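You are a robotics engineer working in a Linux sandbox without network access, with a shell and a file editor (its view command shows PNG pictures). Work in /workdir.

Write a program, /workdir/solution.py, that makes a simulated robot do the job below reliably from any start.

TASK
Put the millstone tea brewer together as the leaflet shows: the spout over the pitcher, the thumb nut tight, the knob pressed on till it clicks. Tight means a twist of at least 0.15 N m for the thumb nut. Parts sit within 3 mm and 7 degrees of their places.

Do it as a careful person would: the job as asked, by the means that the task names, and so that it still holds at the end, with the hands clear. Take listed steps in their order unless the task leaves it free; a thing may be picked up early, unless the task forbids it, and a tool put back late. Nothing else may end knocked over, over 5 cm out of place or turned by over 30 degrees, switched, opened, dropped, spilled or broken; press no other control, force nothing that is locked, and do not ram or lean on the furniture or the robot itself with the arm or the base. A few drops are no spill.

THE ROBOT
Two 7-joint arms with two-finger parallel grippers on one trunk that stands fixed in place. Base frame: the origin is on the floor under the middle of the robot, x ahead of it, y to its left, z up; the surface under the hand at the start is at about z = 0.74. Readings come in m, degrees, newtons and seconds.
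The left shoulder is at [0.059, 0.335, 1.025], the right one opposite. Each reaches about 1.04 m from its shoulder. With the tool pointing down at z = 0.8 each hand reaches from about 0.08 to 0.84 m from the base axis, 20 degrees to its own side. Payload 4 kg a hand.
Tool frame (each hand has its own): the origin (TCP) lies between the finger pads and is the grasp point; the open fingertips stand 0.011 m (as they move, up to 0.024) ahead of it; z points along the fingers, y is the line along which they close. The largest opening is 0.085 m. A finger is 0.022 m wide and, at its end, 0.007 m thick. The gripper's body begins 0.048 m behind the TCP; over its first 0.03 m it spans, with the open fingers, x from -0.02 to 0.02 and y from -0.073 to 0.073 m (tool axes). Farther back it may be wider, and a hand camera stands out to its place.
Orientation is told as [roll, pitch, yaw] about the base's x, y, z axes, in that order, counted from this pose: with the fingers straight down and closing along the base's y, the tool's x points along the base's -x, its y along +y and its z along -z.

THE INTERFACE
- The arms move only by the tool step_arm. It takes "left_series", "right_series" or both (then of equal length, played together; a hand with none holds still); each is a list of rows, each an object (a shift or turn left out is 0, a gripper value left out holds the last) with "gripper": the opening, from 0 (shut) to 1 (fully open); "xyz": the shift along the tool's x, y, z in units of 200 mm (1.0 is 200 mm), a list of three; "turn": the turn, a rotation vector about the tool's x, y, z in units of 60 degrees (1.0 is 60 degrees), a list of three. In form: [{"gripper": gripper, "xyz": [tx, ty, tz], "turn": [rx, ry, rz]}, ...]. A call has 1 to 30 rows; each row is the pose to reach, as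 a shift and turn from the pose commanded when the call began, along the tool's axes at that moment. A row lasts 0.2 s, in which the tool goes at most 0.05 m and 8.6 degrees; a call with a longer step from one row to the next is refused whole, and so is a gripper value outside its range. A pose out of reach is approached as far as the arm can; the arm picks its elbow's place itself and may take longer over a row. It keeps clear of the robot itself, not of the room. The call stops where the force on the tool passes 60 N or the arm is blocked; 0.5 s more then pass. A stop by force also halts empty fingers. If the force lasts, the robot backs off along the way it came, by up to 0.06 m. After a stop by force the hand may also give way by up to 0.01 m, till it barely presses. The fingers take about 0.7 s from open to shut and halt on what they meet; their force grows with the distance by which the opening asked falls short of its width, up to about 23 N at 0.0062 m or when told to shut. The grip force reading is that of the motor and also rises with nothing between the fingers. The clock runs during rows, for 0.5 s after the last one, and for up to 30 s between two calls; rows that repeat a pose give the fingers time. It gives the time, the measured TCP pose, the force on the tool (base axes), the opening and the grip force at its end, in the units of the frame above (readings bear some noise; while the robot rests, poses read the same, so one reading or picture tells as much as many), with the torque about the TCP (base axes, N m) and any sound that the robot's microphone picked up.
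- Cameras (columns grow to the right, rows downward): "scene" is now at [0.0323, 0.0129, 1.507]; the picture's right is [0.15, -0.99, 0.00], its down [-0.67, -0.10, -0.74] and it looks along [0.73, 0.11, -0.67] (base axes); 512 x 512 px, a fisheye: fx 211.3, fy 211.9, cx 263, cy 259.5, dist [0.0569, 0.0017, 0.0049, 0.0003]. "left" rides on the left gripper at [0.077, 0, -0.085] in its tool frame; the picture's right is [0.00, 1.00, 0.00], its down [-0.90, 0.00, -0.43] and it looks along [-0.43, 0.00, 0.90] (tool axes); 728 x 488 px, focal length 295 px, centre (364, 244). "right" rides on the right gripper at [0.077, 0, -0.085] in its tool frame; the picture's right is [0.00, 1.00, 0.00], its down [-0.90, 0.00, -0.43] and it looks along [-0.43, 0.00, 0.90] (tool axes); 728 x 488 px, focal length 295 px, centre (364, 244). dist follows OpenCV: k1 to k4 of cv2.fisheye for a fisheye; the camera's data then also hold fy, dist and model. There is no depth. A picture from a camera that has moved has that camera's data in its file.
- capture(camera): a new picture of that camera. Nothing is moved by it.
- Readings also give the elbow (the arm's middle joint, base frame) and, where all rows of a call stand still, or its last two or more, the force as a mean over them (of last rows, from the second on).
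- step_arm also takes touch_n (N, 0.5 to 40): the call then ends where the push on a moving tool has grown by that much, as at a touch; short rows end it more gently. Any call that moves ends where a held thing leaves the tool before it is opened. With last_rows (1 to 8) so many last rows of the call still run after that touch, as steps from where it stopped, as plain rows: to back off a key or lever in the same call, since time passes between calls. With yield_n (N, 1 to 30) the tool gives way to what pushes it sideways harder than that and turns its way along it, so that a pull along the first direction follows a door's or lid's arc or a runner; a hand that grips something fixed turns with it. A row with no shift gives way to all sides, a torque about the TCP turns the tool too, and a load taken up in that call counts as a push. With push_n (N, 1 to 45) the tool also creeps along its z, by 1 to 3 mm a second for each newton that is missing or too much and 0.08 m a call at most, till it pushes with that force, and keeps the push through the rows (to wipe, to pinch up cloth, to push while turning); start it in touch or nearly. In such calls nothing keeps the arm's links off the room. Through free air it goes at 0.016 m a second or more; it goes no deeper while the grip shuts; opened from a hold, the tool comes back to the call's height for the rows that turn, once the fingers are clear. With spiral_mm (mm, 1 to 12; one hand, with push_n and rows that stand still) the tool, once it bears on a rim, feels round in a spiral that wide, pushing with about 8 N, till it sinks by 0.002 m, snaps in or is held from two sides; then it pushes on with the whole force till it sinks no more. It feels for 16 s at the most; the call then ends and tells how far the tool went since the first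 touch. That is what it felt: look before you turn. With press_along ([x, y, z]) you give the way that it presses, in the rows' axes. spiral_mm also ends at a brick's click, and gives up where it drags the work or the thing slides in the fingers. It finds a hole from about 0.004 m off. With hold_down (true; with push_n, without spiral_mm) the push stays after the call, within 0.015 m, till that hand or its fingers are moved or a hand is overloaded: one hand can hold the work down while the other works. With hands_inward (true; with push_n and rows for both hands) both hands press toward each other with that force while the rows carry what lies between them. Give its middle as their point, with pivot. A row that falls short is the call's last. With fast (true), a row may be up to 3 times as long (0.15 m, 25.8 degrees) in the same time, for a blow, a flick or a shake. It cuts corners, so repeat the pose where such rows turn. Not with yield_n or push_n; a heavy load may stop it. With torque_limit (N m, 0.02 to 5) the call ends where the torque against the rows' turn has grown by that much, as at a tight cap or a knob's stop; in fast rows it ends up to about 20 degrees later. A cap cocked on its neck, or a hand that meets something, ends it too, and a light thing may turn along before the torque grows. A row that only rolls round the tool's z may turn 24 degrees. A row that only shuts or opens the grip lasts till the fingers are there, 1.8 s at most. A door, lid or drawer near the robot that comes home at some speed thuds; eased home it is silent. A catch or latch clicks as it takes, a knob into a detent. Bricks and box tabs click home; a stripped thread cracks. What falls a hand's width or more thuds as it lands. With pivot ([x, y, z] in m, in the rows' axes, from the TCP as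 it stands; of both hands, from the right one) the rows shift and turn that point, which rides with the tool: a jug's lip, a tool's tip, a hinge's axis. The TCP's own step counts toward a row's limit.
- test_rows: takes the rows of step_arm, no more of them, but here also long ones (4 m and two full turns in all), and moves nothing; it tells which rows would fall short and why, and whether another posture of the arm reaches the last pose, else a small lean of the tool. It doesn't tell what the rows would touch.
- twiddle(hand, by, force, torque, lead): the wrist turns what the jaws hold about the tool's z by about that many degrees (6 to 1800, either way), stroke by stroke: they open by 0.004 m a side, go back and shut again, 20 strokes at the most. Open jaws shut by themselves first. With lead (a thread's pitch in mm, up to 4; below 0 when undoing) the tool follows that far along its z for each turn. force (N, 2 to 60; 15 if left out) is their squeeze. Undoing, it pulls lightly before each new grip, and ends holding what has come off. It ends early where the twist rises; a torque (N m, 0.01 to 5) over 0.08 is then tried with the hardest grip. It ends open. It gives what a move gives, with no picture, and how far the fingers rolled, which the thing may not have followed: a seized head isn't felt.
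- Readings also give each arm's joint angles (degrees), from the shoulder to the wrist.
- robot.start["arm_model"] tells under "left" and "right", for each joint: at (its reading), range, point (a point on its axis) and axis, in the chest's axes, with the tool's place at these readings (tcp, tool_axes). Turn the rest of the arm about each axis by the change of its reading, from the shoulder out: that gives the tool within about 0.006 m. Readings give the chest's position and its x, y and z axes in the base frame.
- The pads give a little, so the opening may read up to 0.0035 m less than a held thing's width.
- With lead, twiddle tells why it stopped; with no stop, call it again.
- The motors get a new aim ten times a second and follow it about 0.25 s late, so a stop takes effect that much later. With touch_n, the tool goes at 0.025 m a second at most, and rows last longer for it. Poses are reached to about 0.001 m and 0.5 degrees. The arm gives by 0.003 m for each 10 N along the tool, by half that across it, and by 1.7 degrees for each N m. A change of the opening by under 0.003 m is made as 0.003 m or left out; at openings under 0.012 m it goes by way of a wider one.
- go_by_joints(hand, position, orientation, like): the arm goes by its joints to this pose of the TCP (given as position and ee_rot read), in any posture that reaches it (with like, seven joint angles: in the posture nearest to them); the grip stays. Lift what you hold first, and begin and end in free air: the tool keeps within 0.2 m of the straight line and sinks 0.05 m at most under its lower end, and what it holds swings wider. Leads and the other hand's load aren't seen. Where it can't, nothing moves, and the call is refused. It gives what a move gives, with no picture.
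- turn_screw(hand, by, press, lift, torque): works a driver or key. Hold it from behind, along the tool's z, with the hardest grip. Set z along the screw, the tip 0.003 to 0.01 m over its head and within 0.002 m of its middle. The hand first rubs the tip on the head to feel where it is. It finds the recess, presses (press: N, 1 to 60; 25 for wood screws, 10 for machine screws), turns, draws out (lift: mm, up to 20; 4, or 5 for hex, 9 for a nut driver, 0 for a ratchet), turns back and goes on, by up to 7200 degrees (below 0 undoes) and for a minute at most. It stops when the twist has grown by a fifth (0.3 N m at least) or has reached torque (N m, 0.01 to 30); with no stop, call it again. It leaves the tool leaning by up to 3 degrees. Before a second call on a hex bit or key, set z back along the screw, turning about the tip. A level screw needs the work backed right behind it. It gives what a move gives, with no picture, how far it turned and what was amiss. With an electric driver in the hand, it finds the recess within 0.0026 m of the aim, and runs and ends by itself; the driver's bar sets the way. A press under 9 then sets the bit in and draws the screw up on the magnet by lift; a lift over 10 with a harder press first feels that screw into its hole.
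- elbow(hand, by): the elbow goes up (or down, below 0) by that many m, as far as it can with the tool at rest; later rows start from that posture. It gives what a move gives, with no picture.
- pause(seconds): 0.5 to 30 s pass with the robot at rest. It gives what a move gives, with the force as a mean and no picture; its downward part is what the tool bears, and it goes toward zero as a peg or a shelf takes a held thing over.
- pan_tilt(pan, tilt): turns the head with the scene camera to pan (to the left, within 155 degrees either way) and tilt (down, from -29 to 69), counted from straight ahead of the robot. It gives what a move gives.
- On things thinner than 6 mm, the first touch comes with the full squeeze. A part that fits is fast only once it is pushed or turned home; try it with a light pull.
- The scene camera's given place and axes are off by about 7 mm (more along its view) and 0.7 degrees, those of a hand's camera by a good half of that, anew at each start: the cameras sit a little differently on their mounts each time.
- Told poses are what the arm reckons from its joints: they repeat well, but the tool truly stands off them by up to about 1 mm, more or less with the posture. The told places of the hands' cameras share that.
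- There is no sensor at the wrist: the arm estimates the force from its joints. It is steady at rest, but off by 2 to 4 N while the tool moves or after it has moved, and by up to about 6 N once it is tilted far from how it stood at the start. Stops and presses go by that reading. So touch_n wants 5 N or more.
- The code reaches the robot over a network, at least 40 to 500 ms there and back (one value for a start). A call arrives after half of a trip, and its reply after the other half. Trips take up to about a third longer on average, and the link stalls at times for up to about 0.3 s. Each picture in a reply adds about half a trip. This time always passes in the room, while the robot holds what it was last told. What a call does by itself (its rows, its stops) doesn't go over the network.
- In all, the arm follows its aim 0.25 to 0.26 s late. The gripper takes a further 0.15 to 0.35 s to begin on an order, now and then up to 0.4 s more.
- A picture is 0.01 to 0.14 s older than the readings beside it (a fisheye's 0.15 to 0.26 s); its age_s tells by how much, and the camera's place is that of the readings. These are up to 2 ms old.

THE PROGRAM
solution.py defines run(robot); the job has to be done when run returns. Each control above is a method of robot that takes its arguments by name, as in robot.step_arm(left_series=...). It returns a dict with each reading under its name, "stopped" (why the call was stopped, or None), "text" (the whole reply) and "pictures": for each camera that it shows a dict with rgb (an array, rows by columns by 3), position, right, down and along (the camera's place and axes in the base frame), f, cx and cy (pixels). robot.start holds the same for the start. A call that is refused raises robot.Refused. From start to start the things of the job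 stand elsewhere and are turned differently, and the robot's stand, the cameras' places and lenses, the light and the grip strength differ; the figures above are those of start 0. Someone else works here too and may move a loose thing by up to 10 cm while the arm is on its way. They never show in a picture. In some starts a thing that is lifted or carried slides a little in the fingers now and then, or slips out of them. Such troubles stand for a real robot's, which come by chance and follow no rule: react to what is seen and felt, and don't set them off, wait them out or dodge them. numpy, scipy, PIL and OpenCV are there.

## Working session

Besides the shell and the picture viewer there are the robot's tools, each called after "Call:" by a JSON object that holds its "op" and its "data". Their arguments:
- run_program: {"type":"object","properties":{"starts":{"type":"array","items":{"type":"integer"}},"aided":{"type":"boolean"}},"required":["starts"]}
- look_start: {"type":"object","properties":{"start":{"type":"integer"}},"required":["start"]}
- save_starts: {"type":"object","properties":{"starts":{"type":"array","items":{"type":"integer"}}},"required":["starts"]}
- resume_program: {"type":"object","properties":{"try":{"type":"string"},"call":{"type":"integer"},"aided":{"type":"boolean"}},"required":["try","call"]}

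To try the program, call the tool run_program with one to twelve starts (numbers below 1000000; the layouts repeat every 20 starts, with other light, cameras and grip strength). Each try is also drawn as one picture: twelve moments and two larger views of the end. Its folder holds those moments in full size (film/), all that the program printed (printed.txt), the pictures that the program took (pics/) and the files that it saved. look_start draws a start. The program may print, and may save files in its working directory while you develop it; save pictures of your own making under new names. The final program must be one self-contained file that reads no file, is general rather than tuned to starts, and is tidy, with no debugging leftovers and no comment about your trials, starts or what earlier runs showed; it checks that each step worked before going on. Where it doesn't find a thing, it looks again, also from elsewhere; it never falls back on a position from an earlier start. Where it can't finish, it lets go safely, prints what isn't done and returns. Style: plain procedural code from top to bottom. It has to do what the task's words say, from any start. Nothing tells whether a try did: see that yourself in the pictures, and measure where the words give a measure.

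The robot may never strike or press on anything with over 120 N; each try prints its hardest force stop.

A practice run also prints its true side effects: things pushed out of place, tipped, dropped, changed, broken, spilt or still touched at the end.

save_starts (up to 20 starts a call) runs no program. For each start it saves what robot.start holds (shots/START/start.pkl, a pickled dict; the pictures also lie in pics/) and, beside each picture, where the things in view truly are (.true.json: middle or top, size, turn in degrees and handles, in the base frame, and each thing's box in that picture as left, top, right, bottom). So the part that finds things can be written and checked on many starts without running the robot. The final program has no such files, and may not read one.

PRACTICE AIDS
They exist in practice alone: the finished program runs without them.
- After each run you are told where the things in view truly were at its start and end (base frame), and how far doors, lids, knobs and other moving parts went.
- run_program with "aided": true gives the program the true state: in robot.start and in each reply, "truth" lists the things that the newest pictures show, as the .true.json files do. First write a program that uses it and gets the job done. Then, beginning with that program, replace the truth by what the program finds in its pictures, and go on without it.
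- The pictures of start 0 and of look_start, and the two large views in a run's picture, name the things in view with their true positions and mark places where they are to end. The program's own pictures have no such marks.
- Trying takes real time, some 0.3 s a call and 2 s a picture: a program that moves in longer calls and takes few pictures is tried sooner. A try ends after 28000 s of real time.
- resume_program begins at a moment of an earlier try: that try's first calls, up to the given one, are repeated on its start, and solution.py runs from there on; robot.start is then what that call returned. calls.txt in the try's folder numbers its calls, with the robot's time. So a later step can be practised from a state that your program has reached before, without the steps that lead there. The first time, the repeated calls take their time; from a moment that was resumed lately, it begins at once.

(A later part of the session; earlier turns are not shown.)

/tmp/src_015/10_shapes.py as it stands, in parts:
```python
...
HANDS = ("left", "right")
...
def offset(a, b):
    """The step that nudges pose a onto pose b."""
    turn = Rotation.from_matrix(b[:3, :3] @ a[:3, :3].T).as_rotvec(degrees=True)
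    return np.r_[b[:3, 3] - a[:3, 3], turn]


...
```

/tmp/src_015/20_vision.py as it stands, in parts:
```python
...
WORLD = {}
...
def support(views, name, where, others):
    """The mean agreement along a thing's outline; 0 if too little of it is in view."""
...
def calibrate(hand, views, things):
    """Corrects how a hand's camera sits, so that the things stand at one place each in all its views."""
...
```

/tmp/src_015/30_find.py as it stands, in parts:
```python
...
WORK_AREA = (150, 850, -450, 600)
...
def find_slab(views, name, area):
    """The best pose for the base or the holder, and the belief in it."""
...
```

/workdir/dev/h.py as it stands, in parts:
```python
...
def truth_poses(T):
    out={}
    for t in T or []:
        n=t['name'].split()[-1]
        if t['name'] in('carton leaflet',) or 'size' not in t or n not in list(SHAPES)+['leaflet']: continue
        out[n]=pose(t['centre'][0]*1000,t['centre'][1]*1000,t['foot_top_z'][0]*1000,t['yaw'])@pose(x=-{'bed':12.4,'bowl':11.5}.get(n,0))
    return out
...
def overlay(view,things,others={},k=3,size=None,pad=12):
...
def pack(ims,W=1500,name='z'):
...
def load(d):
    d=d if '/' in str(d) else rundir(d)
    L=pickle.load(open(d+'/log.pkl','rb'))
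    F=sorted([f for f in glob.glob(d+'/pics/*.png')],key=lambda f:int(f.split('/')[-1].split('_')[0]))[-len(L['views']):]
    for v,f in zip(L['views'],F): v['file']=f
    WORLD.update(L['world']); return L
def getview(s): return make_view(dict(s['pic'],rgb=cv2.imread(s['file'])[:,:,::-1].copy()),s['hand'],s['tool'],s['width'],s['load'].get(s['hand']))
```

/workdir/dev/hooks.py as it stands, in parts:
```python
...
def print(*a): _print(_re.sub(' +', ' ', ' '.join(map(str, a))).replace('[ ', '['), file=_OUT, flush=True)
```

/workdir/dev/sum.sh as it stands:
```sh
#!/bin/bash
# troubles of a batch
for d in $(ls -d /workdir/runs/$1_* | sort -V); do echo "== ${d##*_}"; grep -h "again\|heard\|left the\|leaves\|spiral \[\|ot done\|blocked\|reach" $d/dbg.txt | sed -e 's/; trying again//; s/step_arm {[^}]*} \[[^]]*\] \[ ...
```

Call:
{"op": "run_program", "data": {"starts": [2,3,4,7,8,15,16,18], "aided": true}}

```text
start 2: the program ran to its end; ended at 472 s after 343 calls; force stops 0; side effects: none; picture: runs/017_start2/film.png
truly, at the start (base frame, m): brewer base middle [0.508, 0.213, 0.749], turned -86.0 degrees; brewer pillar middle [0.606, 0.28, 0.788], turned -15.0 degrees; brewer pitcher middle [0.59, 0.404, 0.764], turned -26.0 degrees; brewer cup middle [0.608, 0.111, 0.754], turned 89.0 degrees; spouted mill bed middle [0.354, 0.39, 0.75], turned -83.0 degrees; nylon washer middle [0.397, 0.27, 0.768], turned 88.0 degrees; millstone bowl middle [0.567, -0.021, 0.771], turned 111.0 degrees; crank handle middle [0.415, 0.036, 0.766], turned -85.0 degrees; infuser basket middle [0.354, 0.104, 0.758], turned 105.0 degrees; millstone lid middle [0.37, -0.029, 0.752], turned 133.0 degrees; thumb nut middle [0.343, 0.209, 0.746], turned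 146.0 degrees; lid knob middle [0.478, 0.403, 0.75], turned -117.0 degrees; boxed caddy middle [0.585, -0.22, 0.76], turned -86.0 degrees; oolong packet middle [0.485, -0.22, 0.757], turned -86.0 degrees; parts holder middle [0.395, 0.228, 0.757], turned -92.0 degrees; brewer leaflet middle [0.722, 0.205, 0.886], turned -90.0 degrees
truly, at the end (base frame, m): brewer base middle [0.508, 0.213, 0.749], turned -86.0 degrees; brewer pillar middle [0.63, 0.33, 0.761], turned -36.0 degrees; brewer pitcher middle [0.489, 0.455, 0.764], turned 111.0 degrees; brewer cup middle [0.608, 0.111, 0.754], turned 89.0 degrees; spouted mill bed middle [0.431, 0.336, 0.762], turned -88.0 degrees; nylon washer middle [0.464, 0.275, 0.76], turned 74.0 degrees; millstone bowl middle [0.531, 0.173, 0.789], turned 107.0 degrees; crank handle middle [0.484, 0.088, 0.747], turned -88.0 degrees; infuser basket middle [0.464, 0.232, 0.777], turned 108.0 degrees; millstone lid middle [0.453, 0.091, 0.755], turned 123.0 degrees; thumb nut middle [0.351, 0.25, 0.746], turned -22.0 degrees; lid knob middle [0.501, 0.294, 0.768], turned -106.0 degrees; parts holder middle [0.395, 0.228, 0.757], turned -92.0 degrees; brewer leaflet middle [0.724, 0.205, 0.886], turned -90.0 degrees; shipping carton back bottom flap middle [0.401, -0.565, 0.751], turned to 0.0 degrees (shut 90.0, open 0.0); shipping carton back wall middle [0.485, -0.565, 0.751], turned to 178.0 degrees (shut 90.0, open 0.0)
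truly, parts that move: shipping carton back bottom flap turns from 90 (shut) to 0 (open) degrees: 0 at the start, 0 to 0 on the way, 0 at the end; shipping carton back wall turns from 90 (shut) to 0 (open) degrees: 178 at the start, 178 to 178 on the way, 178 at the end; shipping carton front bottom flap turns from 90 (shut) to 0 (open) degrees: 0 at the start, 0 to 0 on the way, 0 at the end; shipping carton back top flap turns from 90 (shut) to 0 (open) degrees: 0 at the start, 0 to 0 on the way, 0 at the end
real 466 cpu 30 done 0

start 3: the program ran to its end; ended at 483 s after 344 calls; force stops 0; side effects: none; picture: runs/017_start3/film.png
truly, at the start (base frame, m): brewer base middle [0.472, 0.119, 0.749], turned -91.0 degrees; brewer pillar middle [0.544, 0.282, 0.788], turned 49.0 degrees; brewer pitcher middle [0.466, 0.292, 0.764], turned -91.0 degrees; brewer cup middle [0.568, 0.044, 0.754], turned 90.0 degrees; spouted mill bed middle [0.296, 0.335, 0.75], turned -31.0 degrees; nylon washer middle [0.331, 0.204, 0.768], turned 89.0 degrees; millstone bowl middle [0.473, -0.063, 0.771], turned 162.0 degrees; crank handle middle [0.382, 0.039, 0.766], turned -169.0 degrees; infuser basket middle [0.312, 0.028, 0.758], turned -127.0 degrees; millstone lid middle [0.345, -0.145, 0.752], turned 30.0 degrees; thumb nut middle [0.411, 0.374, 0.746], turned -174.0 degrees; lid knob middle [0.396, -0.069, 0.75], turned -8.0 degrees; brewer leaflet middle [0.675, 0.155, 0.886], turned -90.0 degrees; parts holder middle [0.33, 0.162, 0.757], turned -91.0 degrees; oolong packet middle [0.435, -0.27, 0.757], turned -86.0 degrees; boxed caddy middle [0.535, -0.27, 0.76], turned -86.0 degrees
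truly, at the end (base frame, m): brewer base middle [0.472, 0.119, 0.749], turned -91.0 degrees; brewer pillar middle [0.549, 0.179, 0.767], turned 51.0 degrees; brewer pitcher middle [0.468, 0.293, 0.764], turned -91.0 degrees; brewer cup middle [0.547, 0.081, 0.754], turned 95.0 degrees; spouted mill bed middle [0.411, 0.263, 0.76], turned -35.0 degrees; nylon washer middle [0.437, 0.189, 0.76], turned 99.0 degrees; millstone bowl middle [0.451, -0.154, 0.765], turned 176.0 degrees; infuser basket middle [0.377, 0.093, 0.758], turned -121.0 degrees; millstone lid middle [0.473, 0.143, 0.77], turned -164.0 degrees; thumb nut middle [0.429, 0.317, 0.746], turned 169.0 degrees; parts holder middle [0.33, 0.162, 0.757], turned -91.0 degrees; brewer leaflet middle [0.675, 0.155, 0.886], turned -90.0 degrees; shipping carton back bottom flap middle [0.351, -0.615, 0.751], turned to 0.0 degrees (shut 90.0, open 0.0); shipping carton back wall middle [0.435, -0.615, 0.751], turned to 178.0 degrees (shut 90.0, open 0.0); shipping carton front bottom flap middle [0.351, -0.475, 0.742], turned to 0.0 degrees (shut 90.0, open 0.0); shipping carton back top flap middle [0.519, -0.615, 0.751], turned to 0.0 degrees (shut 90.0, open 0.0)
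truly, parts that move: shipping carton back bottom flap turns from 90 (shut) to 0 (open) degrees: 0 at the start, 0 to 0 on the way, 0 at the end; shipping carton back wall turns from 90 (shut) to 0 (open) degrees: 178 at the start, 178 to 178 on the way, 178 at the end; shipping carton front bottom flap turns from 90 (shut) to 0 (open) degrees: 0 at the start, 0 to 0 on the way, 0 at the end; shipping carton back top flap turns from 90 (shut) to 0 (open) degrees: 0 at the start, 0 to 0 on the way, 0 at the end; shipping carton left bottom flap turns from 90 (shut) to 0 (open) degrees: 0 at the start, 0 to 0 on the way, 0 at the end
real 487 cpu 27 done 0

start 4: the program ran to its end; ended at 645 s after 403 calls; force stops 0; side effects: mb pillar on the floor; mb pitcher was dropped, not set down; mb pillar was dropped, not set down; mb bed was dropped, not set down; picture: runs/017_start4/film.png
truly, at the start (base frame, m): brewer base middle [0.515, 0.205, 0.749], turned -90.0 degrees; brewer pillar middle [0.519, 0.366, 0.788], turned 160.0 degrees; brewer pitcher middle [0.598, 0.396, 0.764], turned 71.0 degrees; brewer cup middle [0.539, 0.037, 0.754], turned 16.0 degrees; spouted mill bed middle [0.403, 0.393, 0.75], turned 86.0 degrees; nylon washer middle [0.391, 0.273, 0.768], turned 86.0 degrees; millstone bowl middle [0.573, -0.057, 0.771], turned -106.0 degrees; crank handle middle [0.54, 0.433, 0.766], turned 135.0 degrees; infuser basket middle [0.403, 0.075, 0.758], turned 75.0 degrees; millstone lid middle [0.372, -0.038, 0.752], turned -137.0 degrees; thumb nut middle [0.322, 0.13, 0.746], turned 111.0 degrees; lid knob middle [0.607, 0.248, 0.75], turned 68.0 degrees; oolong packet middle [0.485, -0.22, 0.757], turned -86.0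 degrees; boxed cup pair middle [0.385, -0.22, 0.759], turned -90.0 degrees; parts holder middle [0.388, 0.231, 0.757], turned -94.0 degrees; boxed caddy middle [0.585, -0.22, 0.76], turned -86.0 degrees
truly, at the end (base frame, m): brewer base middle [0.515, 0.205, 0.749], turned -90.0 degrees; brewer pillar middle [-0.389, 0.489, 0.021], turned -145.0 degrees; brewer pitcher middle [0.626, 0.289, 0.764], turned 101.0 degrees; brewer cup middle [0.524, 0.13, 0.771], turned 13.0 degrees; spouted mill bed middle [0.472, 0.317, 0.768], turned 88.0 degrees; nylon washer middle [0.468, 0.293, 0.766], turned 55.0 degrees; millstone bowl middle [0.521, 0.246, 0.807], turned -99.0 degrees; crank handle middle [0.539, 0.369, 0.747], turned -171.0 degrees; infuser basket middle [0.426, 0.112, 0.758], turned 74.0 degrees; millstone lid middle [0.548, 0.229, 0.77], turned -135.0 degrees; thumb nut middle [0.475, 0.237, 0.764], turned 121.0 degrees; parts holder middle [0.388, 0.231, 0.757], turned -94.0 degrees; brewer leaflet middle [0.722, 0.169, 0.886], turned -88.0 degrees; shipping carton back bottom flap middle [0.401, -0.565, 0.751], turned to 0.0 degrees (shut 90.0, open 0.0); shipping carton back wall middle [0.485, -0.565, 0.751], turned to 178.0 degrees (shut 90.0, open 0.0); red tape gun middle [0.479, -0.79, 0.769], turned 0.0 degrees
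truly, parts that move: shipping carton back bottom flap turns from 90 (shut) to 0 (open) degrees: 0 at the start, 0 to 0 on the way, 0 at the end; shipping carton back wall turns from 90 (shut) to 0 (open) degrees: 178 at the start, 178 to 178 on the way, 178 at the end; shipping carton front bottom flap turns from 90 (shut) to 0 (open) degrees: 0 at the start, 0 to 0 on the way, 0 at the end; shipping carton back top flap turns from 90 (shut) to 0 (open) degrees: 0 at the start, 0 to 0 on the way, 0 at the end; shipping carton left top flap turns from 90 (shut) to 0 (open) degrees: 0 at the start, 0 to 0 on the way, 0 at the end
real 623 cpu 28 done 0

start 7: the program ran to its end; ended at 342 s after 254 calls; force stops 0; side effects: none; picture: runs/017_start7/film.png
truly, at the start (base frame, m): brewer base middle [0.405, 0.217, 0.749], turned -88.0 degrees; brewer pillar middle [0.503, 0.25, 0.788], turned 43.0 degrees; brewer pitcher middle [0.426, 0.401, 0.764], turned -149.0 degrees; brewer cup middle [0.466, 0.048, 0.754], turned 101.0 degrees; spouted mill bed middle [0.291, 0.409, 0.75], turned 90.0 degrees; nylon washer middle [0.299, 0.308, 0.768], turned 93.0 degrees; millstone bowl middle [0.477, -0.05, 0.771], turned 74.0 degrees; crank handle middle [0.296, 0.173, 0.766], turned 86.0 degrees; infuser basket middle [0.288, 0.111, 0.758], turned -27.0 degrees; millstone lid middle [0.389, 0.021, 0.752], turned 0.0 degrees; thumb nut middle [0.279, 0.026, 0.746], turned 48.0 degrees; lid knob middle [0.331, -0.009, 0.75], turned 0.0 degrees; boxed caddy middle [0.485, -0.22, 0.76], turned -86.0 degrees; oolong packet middle [0.385, -0.22, 0.757], turned -86.0 degrees; brewer leaflet middle [0.626, 0.17, 0.886], turned -91.0 degrees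; parts holder middle [0.301, 0.266, 0.757], turned -87.0 degrees
truly, at the end (base frame, m): brewer base middle [0.405, 0.217, 0.749], turned -88.0 degrees; brewer pillar middle [0.522, 0.27, 0.761], turned 92.0 degrees; brewer pitcher middle [0.444, 0.389, 0.764], turned 174.0 degrees; brewer cup middle [0.459, 0.057, 0.761], turned 73.0 degrees; spouted mill bed middle [0.368, 0.345, 0.763], turned 78.0 degrees; nylon washer middle [0.299, 0.308, 0.768], turned 93.0 degrees; millstone bowl middle [0.441, 0.1, 0.788], turned 75.0 degrees; crank handle middle [0.296, 0.173, 0.766], turned 86.0 degrees; infuser basket middle [0.333, 0.154, 0.765], turned -76.0 degrees; millstone lid middle [0.389, 0.021, 0.752], turned 0.0 degrees; thumb nut middle [0.377, 0.224, 0.764], turned 37.0 degrees; lid knob middle [0.331, -0.009, 0.75], turned 0.0 degrees; parts holder middle [0.301, 0.266, 0.757], turned -87.0 degrees; shipping carton back bottom flap middle [0.301, -0.565, 0.751], turned to 0.0 degrees (shut 90.0, open 0.0); shipping carton back wall middle [0.385, -0.565, 0.751], turned to 178.0 degrees (shut 90.0, open 0.0); red tape gun middle [0.379, -0.79, 0.769], turned 0.0 degrees
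truly, parts that move: shipping carton back bottom flap turns from 90 (shut) to 0 (open) degrees: 0 at the start, 0 to 0 on the way, 0 at the end; shipping carton back wall turns from 90 (shut) to 0 (open) degrees: 178 at the start, 178 to 178 on the way, 178 at the end; shipping carton back top flap turns from 90 (shut) to 0 (open) degrees: 0 at the start, 0 to 0 on the way, 0 at the end; shipping carton front bottom flap turns from 90 (shut) to 0 (open) degrees: 0 at the start, 0 to 0 on the way, 0 at the end
real 353 cpu 23 done 0

start 8: the program ran to its end; ended at 516 s after 381 calls; force stops 0; side effects: none; picture: runs/017_start8/film.png
truly, at the start (base frame, m): brewer base middle [0.387, 0.134, 0.749], turned -94.0 degrees; brewer pillar middle [0.397, 0.335, 0.788], turned -93.0 degrees; brewer pitcher middle [0.504, 0.326, 0.764], turned -98.0 degrees; brewer cup middle [0.492, 0.005, 0.754], turned 167.0 degrees; spouted mill bed middle [0.28, 0.354, 0.75], turned 86.0 degrees; nylon washer middle [0.286, 0.248, 0.768], turned 64.0 degrees; millstone bowl middle [0.529, -0.115, 0.771], turned -20.0 degrees; crank handle middle [0.477, 0.19, 0.766], turned -137.0 degrees; infuser basket middle [0.275, 0.057, 0.758], turned 72.0 degrees; millstone lid middle [0.415, -0.129, 0.752], turned -154.0 degrees; thumb nut middle [0.271, -0.043, 0.746], turned 149.0 degrees; lid knob middle [0.496, 0.264, 0.75], turned -20.0 degrees; brewer leaflet middle [0.625, 0.155, 0.886], turned -90.0 degrees; boxed caddy middle [0.485, -0.27, 0.76], turned -86.0 degrees; oolong packet middle [0.385, -0.27, 0.757], turned -86.0 degrees; boxed cup pair middle [0.285, -0.27, 0.759], turned -90.0 degrees
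truly, at the end (base frame, m): brewer base middle [0.387, 0.134, 0.749], turned -94.0 degrees; brewer pillar middle [0.393, 0.242, 0.806], turned -91.0 degrees; brewer pitcher middle [0.534, 0.148, 0.764], turned 104.0 degrees; brewer cup middle [0.421, 0.173, 0.777], turned 174.0 degrees; spouted mill bed middle [0.323, 0.331, 0.75], turned 88.0 degrees; nylon washer middle [0.345, 0.225, 0.76], turned 78.0 degrees; millstone bowl middle [0.514, 0.078, 0.765], turned -80.0 degrees; crank handle middle [0.459, 0.191, 0.766], turned -121.0 degrees; infuser basket middle [0.374, 0.175, 0.776], turned 75.0 degrees; millstone lid middle [0.403, 0.073, 0.77], turned -146.0 degrees; thumb nut middle [0.297, 0.007, 0.746], turned 126.0 degrees; parts holder middle [0.268, 0.21, 0.757], turned -115.0 degrees; brewer leaflet middle [0.625, 0.155, 0.886], turned -90.0 degrees; shipping carton back bottom flap middle [0.301, -0.615, 0.751], turned to 0.0 degrees (shut 90.0, open 0.0); shipping carton back wall middle [0.385, -0.615, 0.751], turned to 178.0 degrees (shut 90.0, open 0.0); shipping carton back top flap middle [0.469, -0.615, 0.751], turned to 0.0 degrees (shut 90.0, open 0.0)
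truly, parts that move: shipping carton back bottom flap turns from 90 (shut) to 0 (open) degrees: 0 at the start, 0 to 0 on the way, 0 at the end; shipping carton back wall turns from 90 (shut) to 0 (open) degrees: 178 at the start, 178 to 178 on the way, 178 at the end; shipping carton back top flap turns from 90 (shut) to 0 (open) degrees: 0 at the start, 0 to 0 on the way, 0 at the end; shipping carton front bottom flap turns from 90 (shut) to 0 (open) degrees: 0 at the start, 0 to 0 on the way, 0 at the end
real 509 cpu 28 done 0

start 15: the program ran to its end; ended at 657 s after 403 calls; force stops 0; side effects: none; picture: runs/017_start15/film.png
truly, at the start (base frame, m): brewer base middle [0.41, 0.098, 0.749], turned -92.0 degrees; brewer pillar middle [0.513, 0.131, 0.788], turned -104.0 degrees; brewer pitcher middle [0.489, 0.297, 0.764], turned -84.0 degrees; brewer cup middle [0.509, 0.044, 0.754], turned 96.0 degrees; spouted mill bed middle [0.282, 0.294, 0.75], turned 76.0 degrees; millstone bowl middle [0.441, -0.135, 0.771], turned -135.0 degrees; infuser basket middle [0.249, 0.02, 0.758], turned -3.0 degrees; millstone lid middle [0.31, -0.158, 0.752], turned -82.0 degrees; thumb nut middle [0.311, -0.034, 0.746], turned 1.0 degrees; lid knob middle [0.424, 0.245, 0.75], turned 147.0 degrees; brewer leaflet middle [0.625, 0.105, 0.886], turned -90.0 degrees; boxed caddy middle [0.485, -0.32, 0.76], turned -86.0 degrees; oolong packet middle [0.385, -0.32, 0.757], turned -86.0 degrees; parts holder middle [0.299, 0.147, 0.757], turned -86.0 degrees; boxed cup pair middle [0.285, -0.32, 0.759], turned -90.0 degrees; shipping carton left top flap middle [0.465, -0.495, 0.748], turned to 0.0 degrees (shut 90.0, open 0.0)
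truly, at the end (base frame, m): brewer base middle [0.41, 0.098, 0.749], turned -92.0 degrees; brewer pillar middle [0.516, 0.141, 0.761], turned -94.0 degrees; brewer pitcher middle [0.434, 0.2, 0.782], turned -86.0 degrees; brewer cup middle [0.453, 0.114, 0.772], turned 98.0 degrees; spouted mill bed middle [0.334, 0.273, 0.75], turned 66.0 degrees; nylon washer middle [0.381, 0.169, 0.76], turned 85.0 degrees; millstone bowl middle [0.535, -0.011, 0.777], turned -32.0 degrees; crank handle middle [0.309, -0.062, 0.747], turned 67.0 degrees; infuser basket middle [0.339, 0.101, 0.768], turned -16.0 degrees; millstone lid middle [0.374, 0.041, 0.77], turned -82.0 degrees; thumb nut middle [0.343, 0.025, 0.746], turned -13.0 degrees; shipping carton back bottom flap middle [0.301, -0.665, 0.751], turned to 0.0 degrees (shut 90.0, open 0.0); shipping carton back wall middle [0.385, -0.665, 0.751], turned to 178.0 degrees (shut 90.0, open 0.0); brewer leaflet middle [0.628, 0.105, 0.886], turned -90.0 degrees; shipping carton front bottom flap middle [0.301, -0.525, 0.742], turned to 0.0 degrees (shut 90.0, open 0.0); shipping carton left bottom flap middle [0.305, -0.495, 0.748], turned to 0.0 degrees (shut 90.0, open 0.0)
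truly, parts that move: shipping carton left top flap turns from 90 (shut) to 0 (open) degrees: 0 at the start, 0 to 0 on the way, 0 at the end; shipping carton back bottom flap turns from 90 (shut) to 0 (open) degrees: 0 at the start, 0 to 0 on the way, 0 at the end; shipping carton back wall turns from 90 (shut) to 0 (open) degrees: 178 at the start, 178 to 178 on the way, 178 at the end; shipping carton front bottom flap turns from 90 (shut) to 0 (open) degrees: 0 at the start, 0 to 0 on the way, 0 at the end; shipping carton left bottom flap turns from 90 (shut) to 0 (open) degrees: 0 at the start, 0 to 0 on the way, 0 at the end; shipping carton back top flap turns from 90 (shut) to 0 (open) degrees: 0 at the start, 0 to 0 on the way, 0 at the end
real 638 cpu 29 done 0

start 16: the program ran to its end; ended at 437 s after 328 calls; force stops 0; side effects: mb pillar on the floor; picture: runs/017_start16/film.png
truly, at the start (base frame, m): brewer base middle [0.515, 0.155, 0.749], turned -90.0 degrees; brewer pillar middle [0.53, 0.346, 0.788], turned 165.0 degrees; brewer pitcher middle [0.606, 0.358, 0.764], turned -177.0 degrees; brewer cup middle [0.614, 0.031, 0.754], turned 85.0 degrees; spouted mill bed middle [0.43, 0.367, 0.75], turned -86.0 degrees; nylon washer middle [0.354, 0.206, 0.768], turned 85.0 degrees; millstone bowl middle [0.514, -0.024, 0.771], turned -33.0 degrees; crank handle middle [0.453, -0.107, 0.766], turned 171.0 degrees; infuser basket middle [0.405, 0.042, 0.758], turned -174.0 degrees; millstone lid middle [0.399, -0.038, 0.752], turned -82.0 degrees; thumb nut middle [0.499, 0.183, 0.764], turned -85.0 degrees; lid knob middle [0.437, 0.165, 0.75], turned 124.0 degrees; boxed caddy middle [0.585, -0.27, 0.76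], turned -86.0 degrees; oolong packet middle [0.485, -0.27, 0.757], turned -86.0 degrees; boxed cup pair middle [0.385, -0.27, 0.759], turned -90.0 degrees; brewer leaflet middle [0.727, 0.161, 0.886], turned -90.0 degrees
truly, at the end (base frame, m): brewer base middle [0.515, 0.155, 0.749], turned -90.0 degrees; brewer pitcher middle [0.586, 0.301, 0.764], turned -136.0 degrees; brewer cup middle [0.557, 0.147, 0.772], turned 86.0 degrees; spouted mill bed middle [0.476, 0.346, 0.75], turned -92.0 degrees; nylon washer middle [0.446, 0.211, 0.742], turned 125.0 degrees; millstone bowl middle [0.508, 0.082, 0.789], turned -34.0 degrees; crank handle middle [0.453, -0.107, 0.766], turned 171.0 degrees; infuser basket middle [0.518, 0.226, 0.781], turned 171.0 degrees; millstone lid middle [0.399, -0.038, 0.752], turned -82.0 degrees; thumb nut middle [0.504, 0.196, 0.764], turned -77.0 degrees; lid knob middle [0.476, 0.236, 0.769], turned -112.0 degrees; parts holder middle [0.351, 0.164, 0.757], turned -95.0 degrees; shipping carton back bottom flap middle [0.401, -0.615, 0.751], turned to 0.0 degrees (shut 90.0, open 0.0); shipping carton back wall middle [0.485, -0.615, 0.751], turned to 178.0 degrees (shut 90.0, open 0.0); brewer leaflet middle [0.727, 0.161, 0.886], turned -90.0 degrees; shipping carton front bottom flap middle [0.401, -0.475, 0.742], turned to 0.0 degrees (shut 90.0, open 0.0)
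truly, parts that move: shipping carton back bottom flap turns from 90 (shut) to 0 (open) degrees: 0 at the start, 0 to 0 on the way, 0 at the end; shipping carton back wall turns from 90 (shut) to 0 (open) degrees: 178 at the start, 178 to 178 on the way, 178 at the end; shipping carton front bottom flap turns from 90 (shut) to 0 (open) degrees: 0 at the start, 0 to 0 on the way, 0 at the end; shipping carton left bottom flap turns from 90 (shut) to 0 (open) degrees: 0 at the start, 0 to 0 on the way, 0 at the end
real 472 cpu 30 done 0

start 18: the program ran to its end; ended at 453 s after 316 calls; force stops 0; side effects: none; picture: runs/017_start18/film.png
truly, at the start (base frame, m): brewer base middle [0.407, 0.045, 0.749], turned -92.0 degrees; brewer pillar middle [0.431, 0.29, 0.788], turned -45.0 degrees; brewer pitcher middle [0.512, 0.208, 0.764], turned -110.0 degrees; brewer cup middle [0.442, -0.108, 0.754], turned 86.0 degrees; spouted mill bed middle [0.307, 0.263, 0.75], turned 116.0 degrees; nylon washer middle [0.238, 0.089, 0.768], turned 93.0 degrees; millstone bowl middle [0.344, -0.224, 0.771], turned 130.0 degrees; crank handle middle [0.321, 0.147, 0.766], turned -49.0 degrees; infuser basket middle [0.275, -0.086, 0.758], turned -78.0 degrees; millstone lid middle [0.249, -0.21, 0.752], turned 93.0 degrees; thumb nut middle [0.238, 0.199, 0.746], turned -140.0 degrees; lid knob middle [0.517, -0.024, 0.75], turned 7.0 degrees; boxed caddy middle [0.485, -0.37, 0.76], turned -86.0 degrees; oolong packet middle [0.385, -0.37, 0.757], turned -86.0 degrees; carton leaflet middle [0.625, -0.595, 0.886], turned -90.0 degrees; brewer leaflet middle [0.629, 0.023, 0.886], turned -90.0 degrees
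truly, at the end (base frame, m): brewer base middle [0.407, 0.045, 0.749], turned -92.0 degrees; brewer pillar middle [0.431, 0.29, 0.788], turned -45.0 degrees; brewer pitcher middle [0.448, 0.129, 0.782], turned -114.0 degrees; brewer cup middle [0.43, -0.013, 0.772], turned 91.0 degrees; spouted mill bed middle [0.34, 0.142, 0.762], turned 112.0 degrees; nylon washer middle [0.39, 0.105, 0.76], turned 97.0 degrees; millstone bowl middle [0.367, -0.214, 0.765], turned -140.0 degrees; crank handle middle [0.297, 0.179, 0.747], turned -118.0 degrees; infuser basket middle [0.329, 0.033, 0.766], turned -91.0 degrees; millstone lid middle [0.389, 0.068, 0.77], turned 98.0 degrees; thumb nut middle [0.238, 0.199, 0.746], turned -140.0 degrees; lid knob middle [0.466, -0.02, 0.749], turned 172.0 degrees; parts holder middle [0.24, 0.047, 0.757], turned -87.0 degrees; shipping carton back bottom flap middle [0.301, -0.715, 0.751], turned to 0.0 degrees (shut 90.0, open 0.0); brewer leaflet middle [0.629, 0.023, 0.886], turned -90.0 degrees; shipping carton back wall middle [0.385, -0.715, 0.751], turned to 178.0 degrees (shut 90.0, open 0.0)
truly, parts that move: shipping carton left top flap turns from 90 (shut) to 0 (open) degrees: 0 at the start, 0 to 0 on the way, 0 at the end; shipping carton back bottom flap turns from 90 (shut) to 0 (open) degrees: 0 at the start, 0 to 0 on the way, 0 at the end; shipping carton back wall turns from 90 (shut) to 0 (open) degrees: 178 at the start, 178 to 178 on the way, 178 at the end; shipping carton front bottom flap turns from 90 (shut) to 0 (open) degrees: 0 at the start, 0 to 0 on the way, 0 at the end; shipping carton left bottom flap turns from 90 (shut) to 0 (open) degrees: 0 at the start, 0 to 0 on the way, 0 at the end
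real 441 cpu 24 done 0
```

```bash
cd /workdir && dev/sum.sh 017 110; for d in runs/017_*; do grep DROP $d/dbg.txt | sed "s/^#[0-9]* v[0-9]* DROP //; s/$/ ${d##*start}/"; done | python3 -c "
import sys,re,collections
D=collections.defaultdict(list)
for l in sys.stdin:
    n=l.split()[0]; v=[float(x) for x in re.findall(r'-?\d+\.?\d*',l)]
    D[n].append('h%d d%d z%d t%d'%(v[3]-740,((v[1]-v[6])**2+(v[2]-v[7])**2)**.5,v[8]-740,v[10]))
for n in D: print(n,'; '.join(D[n]))"; grep -h found runs/017_*/dbg.txt | awk '{print NF-3}' | tr '\n' ' '
```

```text
== start2
#46  0.0663 heard: thud;again the handle is not where it was;#133  0.0359 heard: thud;#160  0.0655 heard: thud;
== start3
#46  0.0229 heard: thud;#100  0.0376 heard: thud;#125  0.0128 stopped in row 7 (left hand): the held thing left the tool; the commanded pose is now the measure;again the left hand did not arrive: stopped in row 7 (left hand): the held thing left the tool; the commanded ;#143  0.0141 heard: thud;#170  0.0645 heard: thud;#197  0.0495 heard: thud;again the handle is not where it was;again the nut is not where it was;
== start4
#127  0.0559 heard: thud;#181  0.05 heard: thud, thud;#182 pause {'seconds': 2} [0.5177, 0.3337, 0.9735] [0.3, 1.0, -1.2] [-0.15, 0.1, -0.08] 0.05 heard: thud;#208  0.0229 heard: thud;#235  0.0659 heard: thud;#262  0.0562 heard: thud;
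== start7
again the washer is not where it was;#107  0.0483 heard: thud;again the cup is not where it was;
== start8
again the bed is not where it was;#83  0.0337 heard: thud;#109  0.0281 heard: thud;#163  0.0683 heard: thud;#217  0.0485 heard: thud;#244  0.0663 heard: thud;
== start15
#46  0.0281 heard: thud;#73  0.0337 heard: thud;#315  0.0683 heard: thud;
== start16
#48  0.034 heard: thud;#102  0.0685 heard: thud;again the handle is not where it was;#193  0.0573 heard: thud;again the pillar is not where it was;
== start18
#47  0.0684 heard: thud;#74  0.028 heard: thud;#182  0.0652 heard: thud;again the pitcher is not where it was;#245  0.0664 heard: thud;
knob h137 d140 z-3 t86; h66 d41 z12 t126; h98 d37 z-3 t86; h64 d7 z18 t0; h71 d17 z2 t86; h94 d92 z0 t180
nut h145 d10 z0 t0; h120 d5 z18 t0; h109 d39 z0 t180; h72 d5 z0 t0; h79 d9 z18 t0; h61 d5 z18 t0; h84 d11 z0 t0
washer h79 d7 z18 t0; h68 d3 z0 t180; h82 d10 z18 t0; h120 d7 z18 t0; h126 d5 z18 t0; h109 d9 z24 t0; h126 d18 z18 t0
lid h97 d5 z18 t0; h113 d9 z18 t0; h136 d105 z-9 t155; h120 d31 z10 t162; h90 d51 z18 t0; h150 d6 z18 t0
handle h67 d53 z-2 t89; h143 d7 z18 t0; h137 d26 z-2 t89; h80 d6 z0 t0
basket h140 d15 z-8 t38; h115 d20 z0 t68; h132 d24 z-9 t78; h149 d7 z18 t0; h111 d8 z0 t0; h125 d8 z0 t0; h70 d37 z-17 t78; h68 d5 z18 t0
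bed h83 d31 z0 t0; h74 d25 z0 t0; h103 d54 z-8 t19; h77 d13 z-5 t14; h132 d29 z-4 t11; h146 d45 z18 t0; h105 d21 z-4 t16
pitcher h71 d4 z18 t0; h84 d14 z0 t0; h61 d2 z18 t0; h60 d109 z0 t180; h126 d88 z0 t180; h61 d23 z0 t0; h128 d140 z-7 t90
pillar h60 d47 z-3 t90; h80 d75 z-1 t90; h137 d63 z-9 t106; h145 d917 z-744 t90; h120 d65 z-9 t90; h119 d12 z18 t0
cup h34 d3 z18 t0; h37 d8 z18 t0; h45 d4 z18 t0; h34 d6 z0 t0; h146 d5 z9 t18; h103 d23 z11 t34
bowl h105 d108 z-12 t90; h136 d3 z18 t0; h88 d103 z-20 t90; h75 d13 z18 t0; h107 d6 z32 t5; h71 d9 z3 t19; h128 d69 z-20 t90
13 13 13 12 13 13 10 13 
```

```bash
cd /workdir && cat dev/t6.py dev/t5.py; grep found runs/017_start{2,7}/dbg.txt; grep -B3 -A2 "again" runs/017_start{3,7,8,16,18}/dbg.txt | grep -v "DROP\|thud" | cut -c15-230
```

```text
exec(open('/workdir/dev/h.py').read())
for d in sys.argv[1:]:
    L=load(d); T={}
    for v in L['views']: T.update(truth_poses(v['truth']))
    V=[getview(v) for v in L['views'] if v['hand']=='left']
    t=time.time()
    c=WORLD['things']['base'][:2,3]
    area=(c[0]-300,c[0]+250,c[1]-380,c[1]+330)
    h,s=find_slab(V,'holder',area); h=refine(V,'holder',h,STANDING,{}); WORLD['things']['holder']=h
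    print(d,'holder',round(s,2),offset(T['holder'],h)[:3])
    find_parts(V,PARTS,area); th=WORLD['things']
    out=[]
    for n in PARTS:
        if n not in th: out.append(n+' MISSING'); continue
        e=offset(T[n],th[n]); out.append('%s %.2f %.1f%s'%(n,belief(V,n,th[n],th),np.linalg.norm(e[:3]),' %.0f°'%wrap(e[5],SHAPES[n]['period']) if SHAPES[n]['period'] else ''))
    print('  ',' | '.join(out),round(time.time()-t,1))
exec(open('/workdir/dev/h.py').read())
L=load(sys.argv[1])
ims=[cv2.resize(cv2.imread(v['file']),None,fx=.68,fy=.68,interpolation=cv2.INTER_AREA)[::-1,::-1] for v in L['views']]
pack(ims)
runs/017_start2/dbg.txt:#30 v8 found ['base', 'holder', 'pitcher', 'nut', 'washer', 'knob', 'bowl', 'handle', 'lid', 'basket', 'bed', 'pillar']
runs/017_start7/dbg.txt:#30 v8 found ['base', 'holder', 'pitcher', 'cup', 'bowl', 'nut', 'basket', 'washer', 'bed', 'pillar']
3/dbg.txt-#117 v28 relocate bowl [484.1 -67.6 740.2 161.4 0. ] 0.79 [0.4 -0. -0.2]
3/dbg.txt-#123 v29 grip bowl 60.1 [-0.6 -0.3 0.6 0.3 -0.1 0.1] [0. -0. -0.1 0. 0. -0. ] 0.67
3/dbg.txt- #125 step_arm {} [0.4829, -0.0447, 0.9115] [-2.0, -0.1, 1.2] [0.09, -0.39, 0.03] 0.0128 stopped in row 7 (left hand): the held thing left the tool; the commanded pose is now the measured one
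3/dbg.txt:again the left hand did not arrive: stopped in row 7 (left hand): the held thing left the tool; the commanded pose is now the measured one
3/dbg.txt-#127 v30 recover 0.0 [482.8 -44.8 911.5 161.5 179.6] T:bowl [451 -154 720] y176 t90
3/dbg.txt-#134 v32 relocate bed [287. 341.1 740. -30.9 0. ] 0.76 [0.8 0.8 -0.1]

3/dbg.txt-#242 v56 relocate lid [345. -145.7 740.1 -0.6 0. ] 0.6 [0.2 -0.4 -0. ]
3/dbg.txt-#248 v57 grip lid 58.1 [-0.2 -0.1 0.3 -0. -0.1 -0.2] [-0.3 0. 0.5 -0.2 -0.2 -0. ] 0.63
3/dbg.txt:again the handle is not where it was
3/dbg.txt-#268 v62 recover 37.6 [455.5 -70.3 870.1 0.5 179.8] T:bowl [451 -154 720] y176 t90 T:handle [425 113 753] y174 t64
3/dbg.txt:again the nut is not where it was
3/dbg.txt-#278 v65 recover 66.9 [465.4 291.7 826.7 48.5 179.9] T:bowl [451 -154 720] y176 t90 T:handle [425 113 753] y174 t64 T:nut [429 317 740] y169 t0

7/dbg.txt-#37 v10 relocate basket [287.5 110.5 740.1 -4.2 0. ] 0.67 [4.4 -2.6 -0. ]
7/dbg.txt-#43 v11 grip basket 56.0 [-1.1 -0.5 0.6 0.3 -0.1 0.3] [-0.3 -0.2 0.1 0.2 -0.3 -0. ] 0.61
7/dbg.txt:again the washer is not where it was
7/dbg.txt-#63 v16 recover 47.4 [340.8 351. 870.3 40.2 179.9] T:washer [299 308 766] y93 t0
7/dbg.txt-#71 v18 relocate bed [291.2 396.2 739.9 90.9 0. ] 0.72 [-3.1 -0.8 -5.4]

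7/dbg.txt-#152 v36 relocate bowl [473.4 -61.2 740.3 74. 0. ] 0.78 [3. -0.9 0.9]
7/dbg.txt-#158 v37 grip bowl 60.2 [-0.3 -0.1 0.4 0.1 -0.2 -0.1] [-0.1 0. 0.2 -0.1 0.1 -0.1] 0.7
7/dbg.txt:again the cup is not where it was
7/dbg.txt-#177 v42 recover 66.6 [450.7 108.3 869.9 100.2 180. ] T:washer [299 308 766] y93 t0 T:cup [459 57 727] y73 t71
7/dbg.txt-#185 v44 relocate pitcher [424.8 400.7 740.1 -146.2 0. ] 0.69 [3.5 -2.8 -0.7]

8/dbg.txt-#37 v10 relocate handle [477.2 189.7 740. 9.2 0. ] 0.77 [-0.2 0.1 0. ]
8/dbg.txt-#43 v11 grip handle 13.9 [-0.2 -0. 0.4 0. -0. 0.4] [-0.9 -0.2 1. 0.4 -0. 0. ] 0.61
8/dbg.txt:again the bed is not where it was
8/dbg.txt-#65 v17 recover 24.1 [309. 310. 803.2 -136.2 180. ] T:bed [323 331 740] y88 t0
8/dbg.txt-#74 v19 relocate nut [271.2 -42.7 740. -1.5 0. ] 0.88 [0.5 0.3 0. ]

16/dbg.txt-#99 v23 grip bowl 59.6 [-0.8 0.1 0.4 -0.2 0.1 0. ] [0.1 -0. 0.1 0. 0.3 0. ] 0.68
16/dbg.txt:again the handle is not where it was
16/dbg.txt-#122 v29 recover 76.4 [401. -41. 801.4 70. 179.9] T:handle [453 -107 740] y171 t0
16/dbg.txt-#130 v31 relocate basket [405.3 41.6 740. -0.1 0. ] 0.76 [-2.3 -3.6 0. ]

16/dbg.txt-#211 v49 relocate washer [354.1 206. 766. 0.1 0. ] 0.89 [-3.2 2.9 -0. ]
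16/dbg.txt-#217 v50 grip washer 28.8 [-0. -0. 0.6 -0.3 -0.1 0.1] [0.1 -0. -0.1 0.1 0.4 -0. ] 0.67
16/dbg.txt:again the pillar is not where it was
16/dbg.txt-#237 v55 recover 59.2 [547.8 401.8 876.3 76.2 179.9] T:handle [453 -107 740] y171 t0 T:pillar [603 721 -7] y102 t90
16/dbg.txt-#246 v57 relocate bed [428.6 379. 739.7 -86.6 0. ] 0.79 [-3.9 2.9 3.1]

18/dbg.txt-#199 v46 relocate bed [312.2 252.4 740.1 116.1 0. ] 0.72 [0.7 0.5 0.4]
18/dbg.txt-#205 v47 grip bed 5.6 [0. -0.7 0.1 0. -0. 0.2] [0.4 -0.3 -0.6 0.8 -0.6 0.2] 0.73
18/dbg.txt:again the pitcher is not where it was
18/dbg.txt-#228 v53 recover 58.8 [430.7 291. 876. 47. 179.7] T:pitcher [448 129 758] y-114 t0
18/dbg.txt-#236 v55 relocate lid [248.6 -210.3 740.1 0. 0. ] 0.51 [0. 0.1 0. ]
```

```bash
cd /workdir && cat > dev/t16.py <<'E'
# replays the survey of runs offline
exec(open('/workdir/dev/h.py').read())
for d in sys.argv[1:]:
    L=load(d); T={}
    S=[v for v in L['views'][:14] if 'survey' in v['tag'] or 'find_base' in v['tag']]
    for v in S: T.update(truth_poses(v['truth']))
    WORLD['mount']={h:np.eye(4) for h in HANDS}
    H=[getview(v) for v in S if 'find_base' in v['tag']]; V=[getview(v) for v in S if 'find_base' not in v['tag'] and v['hand']=='left']
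    base,sure=find_slab(H,'base',WORK_AREA); th=WORLD['things']={'base':base}
    e0=offset(T['base'],base)
    calibrate('left',V,th)
    print(d[5:],len(V),round(sure,2),e0[[0,1,5]],offset(T['base'],th['base'])[[0,1,5]],offset(np.eye(4),WORLD['mount']['left']),np.array([support([v],'base',th['base'],{}) for v in V]))
if len(sys.argv)==2: pack([overlay(v,th,size=490,pad=40) for v in V])
E
python3 dev/t16.py runs/017_* runs/015_*; python3 dev/t16.py runs/017_start7
```

```text
017_start15 6 0.83 [-5. -2. -1.] [-0.57 -0.1  -0.35] [ 3.13  1.3   0.72 -0.26  0.24  0.2 ] [0.78 0.87 0.8  0.83 0.86 0.82]
017_start16 6 0.82 [ 4. -5. -0.] [ 3.54 -2.94 -0.09] [ 1.36 -0.59  1.47  0.48  0.15 -0.03] [0.81 0.89 0.79 0.44 0.12 0.32]
017_start18 6 0.8 [-2. -3. -1.] [ 0.1   0.01 -0.37] [ 1.43 -2.54  3.93 -0.48  0.08 -0.33] [0.76 0.85 0.77 0.84 0.86 0.83]
017_start2 6 0.79 [ 5.  3. -1.] [0.72 2.61 0.07] [-0.47 -1.95  1.26  0.53 -0.13 -0.21] [0.81 0.91 0.84 0.38 0.19 0.66]
017_start3 6 0.74 [-1.  1.  1.] [ 0.09 -0.05  0.01] [-0.42 -2.68  8.66 -0.07  0.15  0.15] [0.8  0.9  0.82 0.87 0.91 0.81]
017_start4 6 0.77 [-5. -1. -0.] [-0.2  -0.47 -0.04] [ 0.88  0.18  4.29 -0.29  0.32  0.3 ] [0.82 0.9  0.79 0.85 0.91 0.84]
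017_start7 6 0.71 [-6.  8. -2.] [-4.66  3.93 -0.45] [ 1.03  2.38  4.04  0.29 -0.26 -0.15] [0.5  0.82 0.82 0.28 0.04 0.34]
017_start8 6 0.76 [ 0. -2.  1.] [-0.12  0.42  0.25] [ 1.94 -0.32  2.76 -0.23  0.05 -0.04] [0.76 0.85 0.78 0.83 0.85 0.79]
015_start0 6 0.76 [-6. -5.  0.] [-0.4  -0.07  0.03] [-0.66 -1.84 -5.38 -0.2   0.22 -0.04] [0.79 0.89 0.79 0.85 0.89 0.82]
015_start1 6 0.82 [2. 0. 1.] [-0.16  0.78  0.48] [ 1.42  0.96 -1.29  0.01 -0.27  0.29] [0.88 0.91 0.87 0.88 0.9  0.84]
015_start10 6 0.72 [-2. -2. -0.] [-0.73 -0.    0.36] [ 0.24 -3.44 -9.83 -0.22  0.27 -0.06] [0.79 0.82 0.7  0.8  0.82 0.79]
015_start11 6 0.86 [4. 0. 1.] [ 0.57 -0.91  0.03] [ 1.63 -1.64  1.96  0.14  0.26  0.18] [0.82 0.9  0.84 0.91 0.89 0.84]
015_start12 6 0.79 [ 1. -6.  1.] [ 0.13 -0.47 -0.14] [ 2.44 -0.35 -1.91  0.04  0.24  0.1 ] [0.79 0.85 0.74 0.81 0.86 0.82]
015_start13 6 0.79 [-1.  3.  0.] [-0.57 -0.15 -0.47] [-2.54  1.75  3.78  0.35  0.41 -0.22] [0.84 0.89 0.82 0.88 0.88 0.85]
015_start14 6 0.69 [-7. -5. -0.] [-3.32 -2.31  0.16] [-2.95  3.61  9.02  0.28  0.37  0.4 ] [0.85 0.83 0.78 0.4  0.14 0.09]
015_start17 6 0.84 [-2.  4. -0.] [0.31 0.46 0.07] [-1.88 -0.64 -4.29 -0.22 -0.38 -0.66] [0.8  0.9  0.83 0.89 0.88 0.83]
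015_start19 6 0.72 [-1.  2.  1.] [ 1.12 -0.4  -0.2 ] [-2.05 -2.71  5.07  0.11  0.08  0.19] [0.77 0.84 0.78 0.83 0.83 0.75]
015_start5 6 0.82 [-5.  2. -2.] [-0.04  0.34 -0.46] [-1.4   5.12 -0.62  0.29 -0.13  0.13] [0.79 0.88 0.76 0.88 0.88 0.8 ]
015_start6 6 0.85 [-6.  2.  1.] [-0.22  0.25 -0.  ] [-1.74  2.51  1.46 -0.06  0.36 -0.24] [0.8  0.91 0.8  0.9  0.91 0.85]
015_start9 6 0.83 [ 1.  0. -0.] [-0.23  0.3  -0.15] [-1.45  1.32  4.37  0.11 -0.14  0.16] [0.84 0.91 0.84 0.89 0.91 0.86]
017_start7 6 0.71 [-6.  8. -2.] [-4.66  3.93 -0.45] [ 1.03  2.38  4.04  0.29 -0.26 -0.15] [0.5  0.82 0.82 0.28 0.04 0.34]
```

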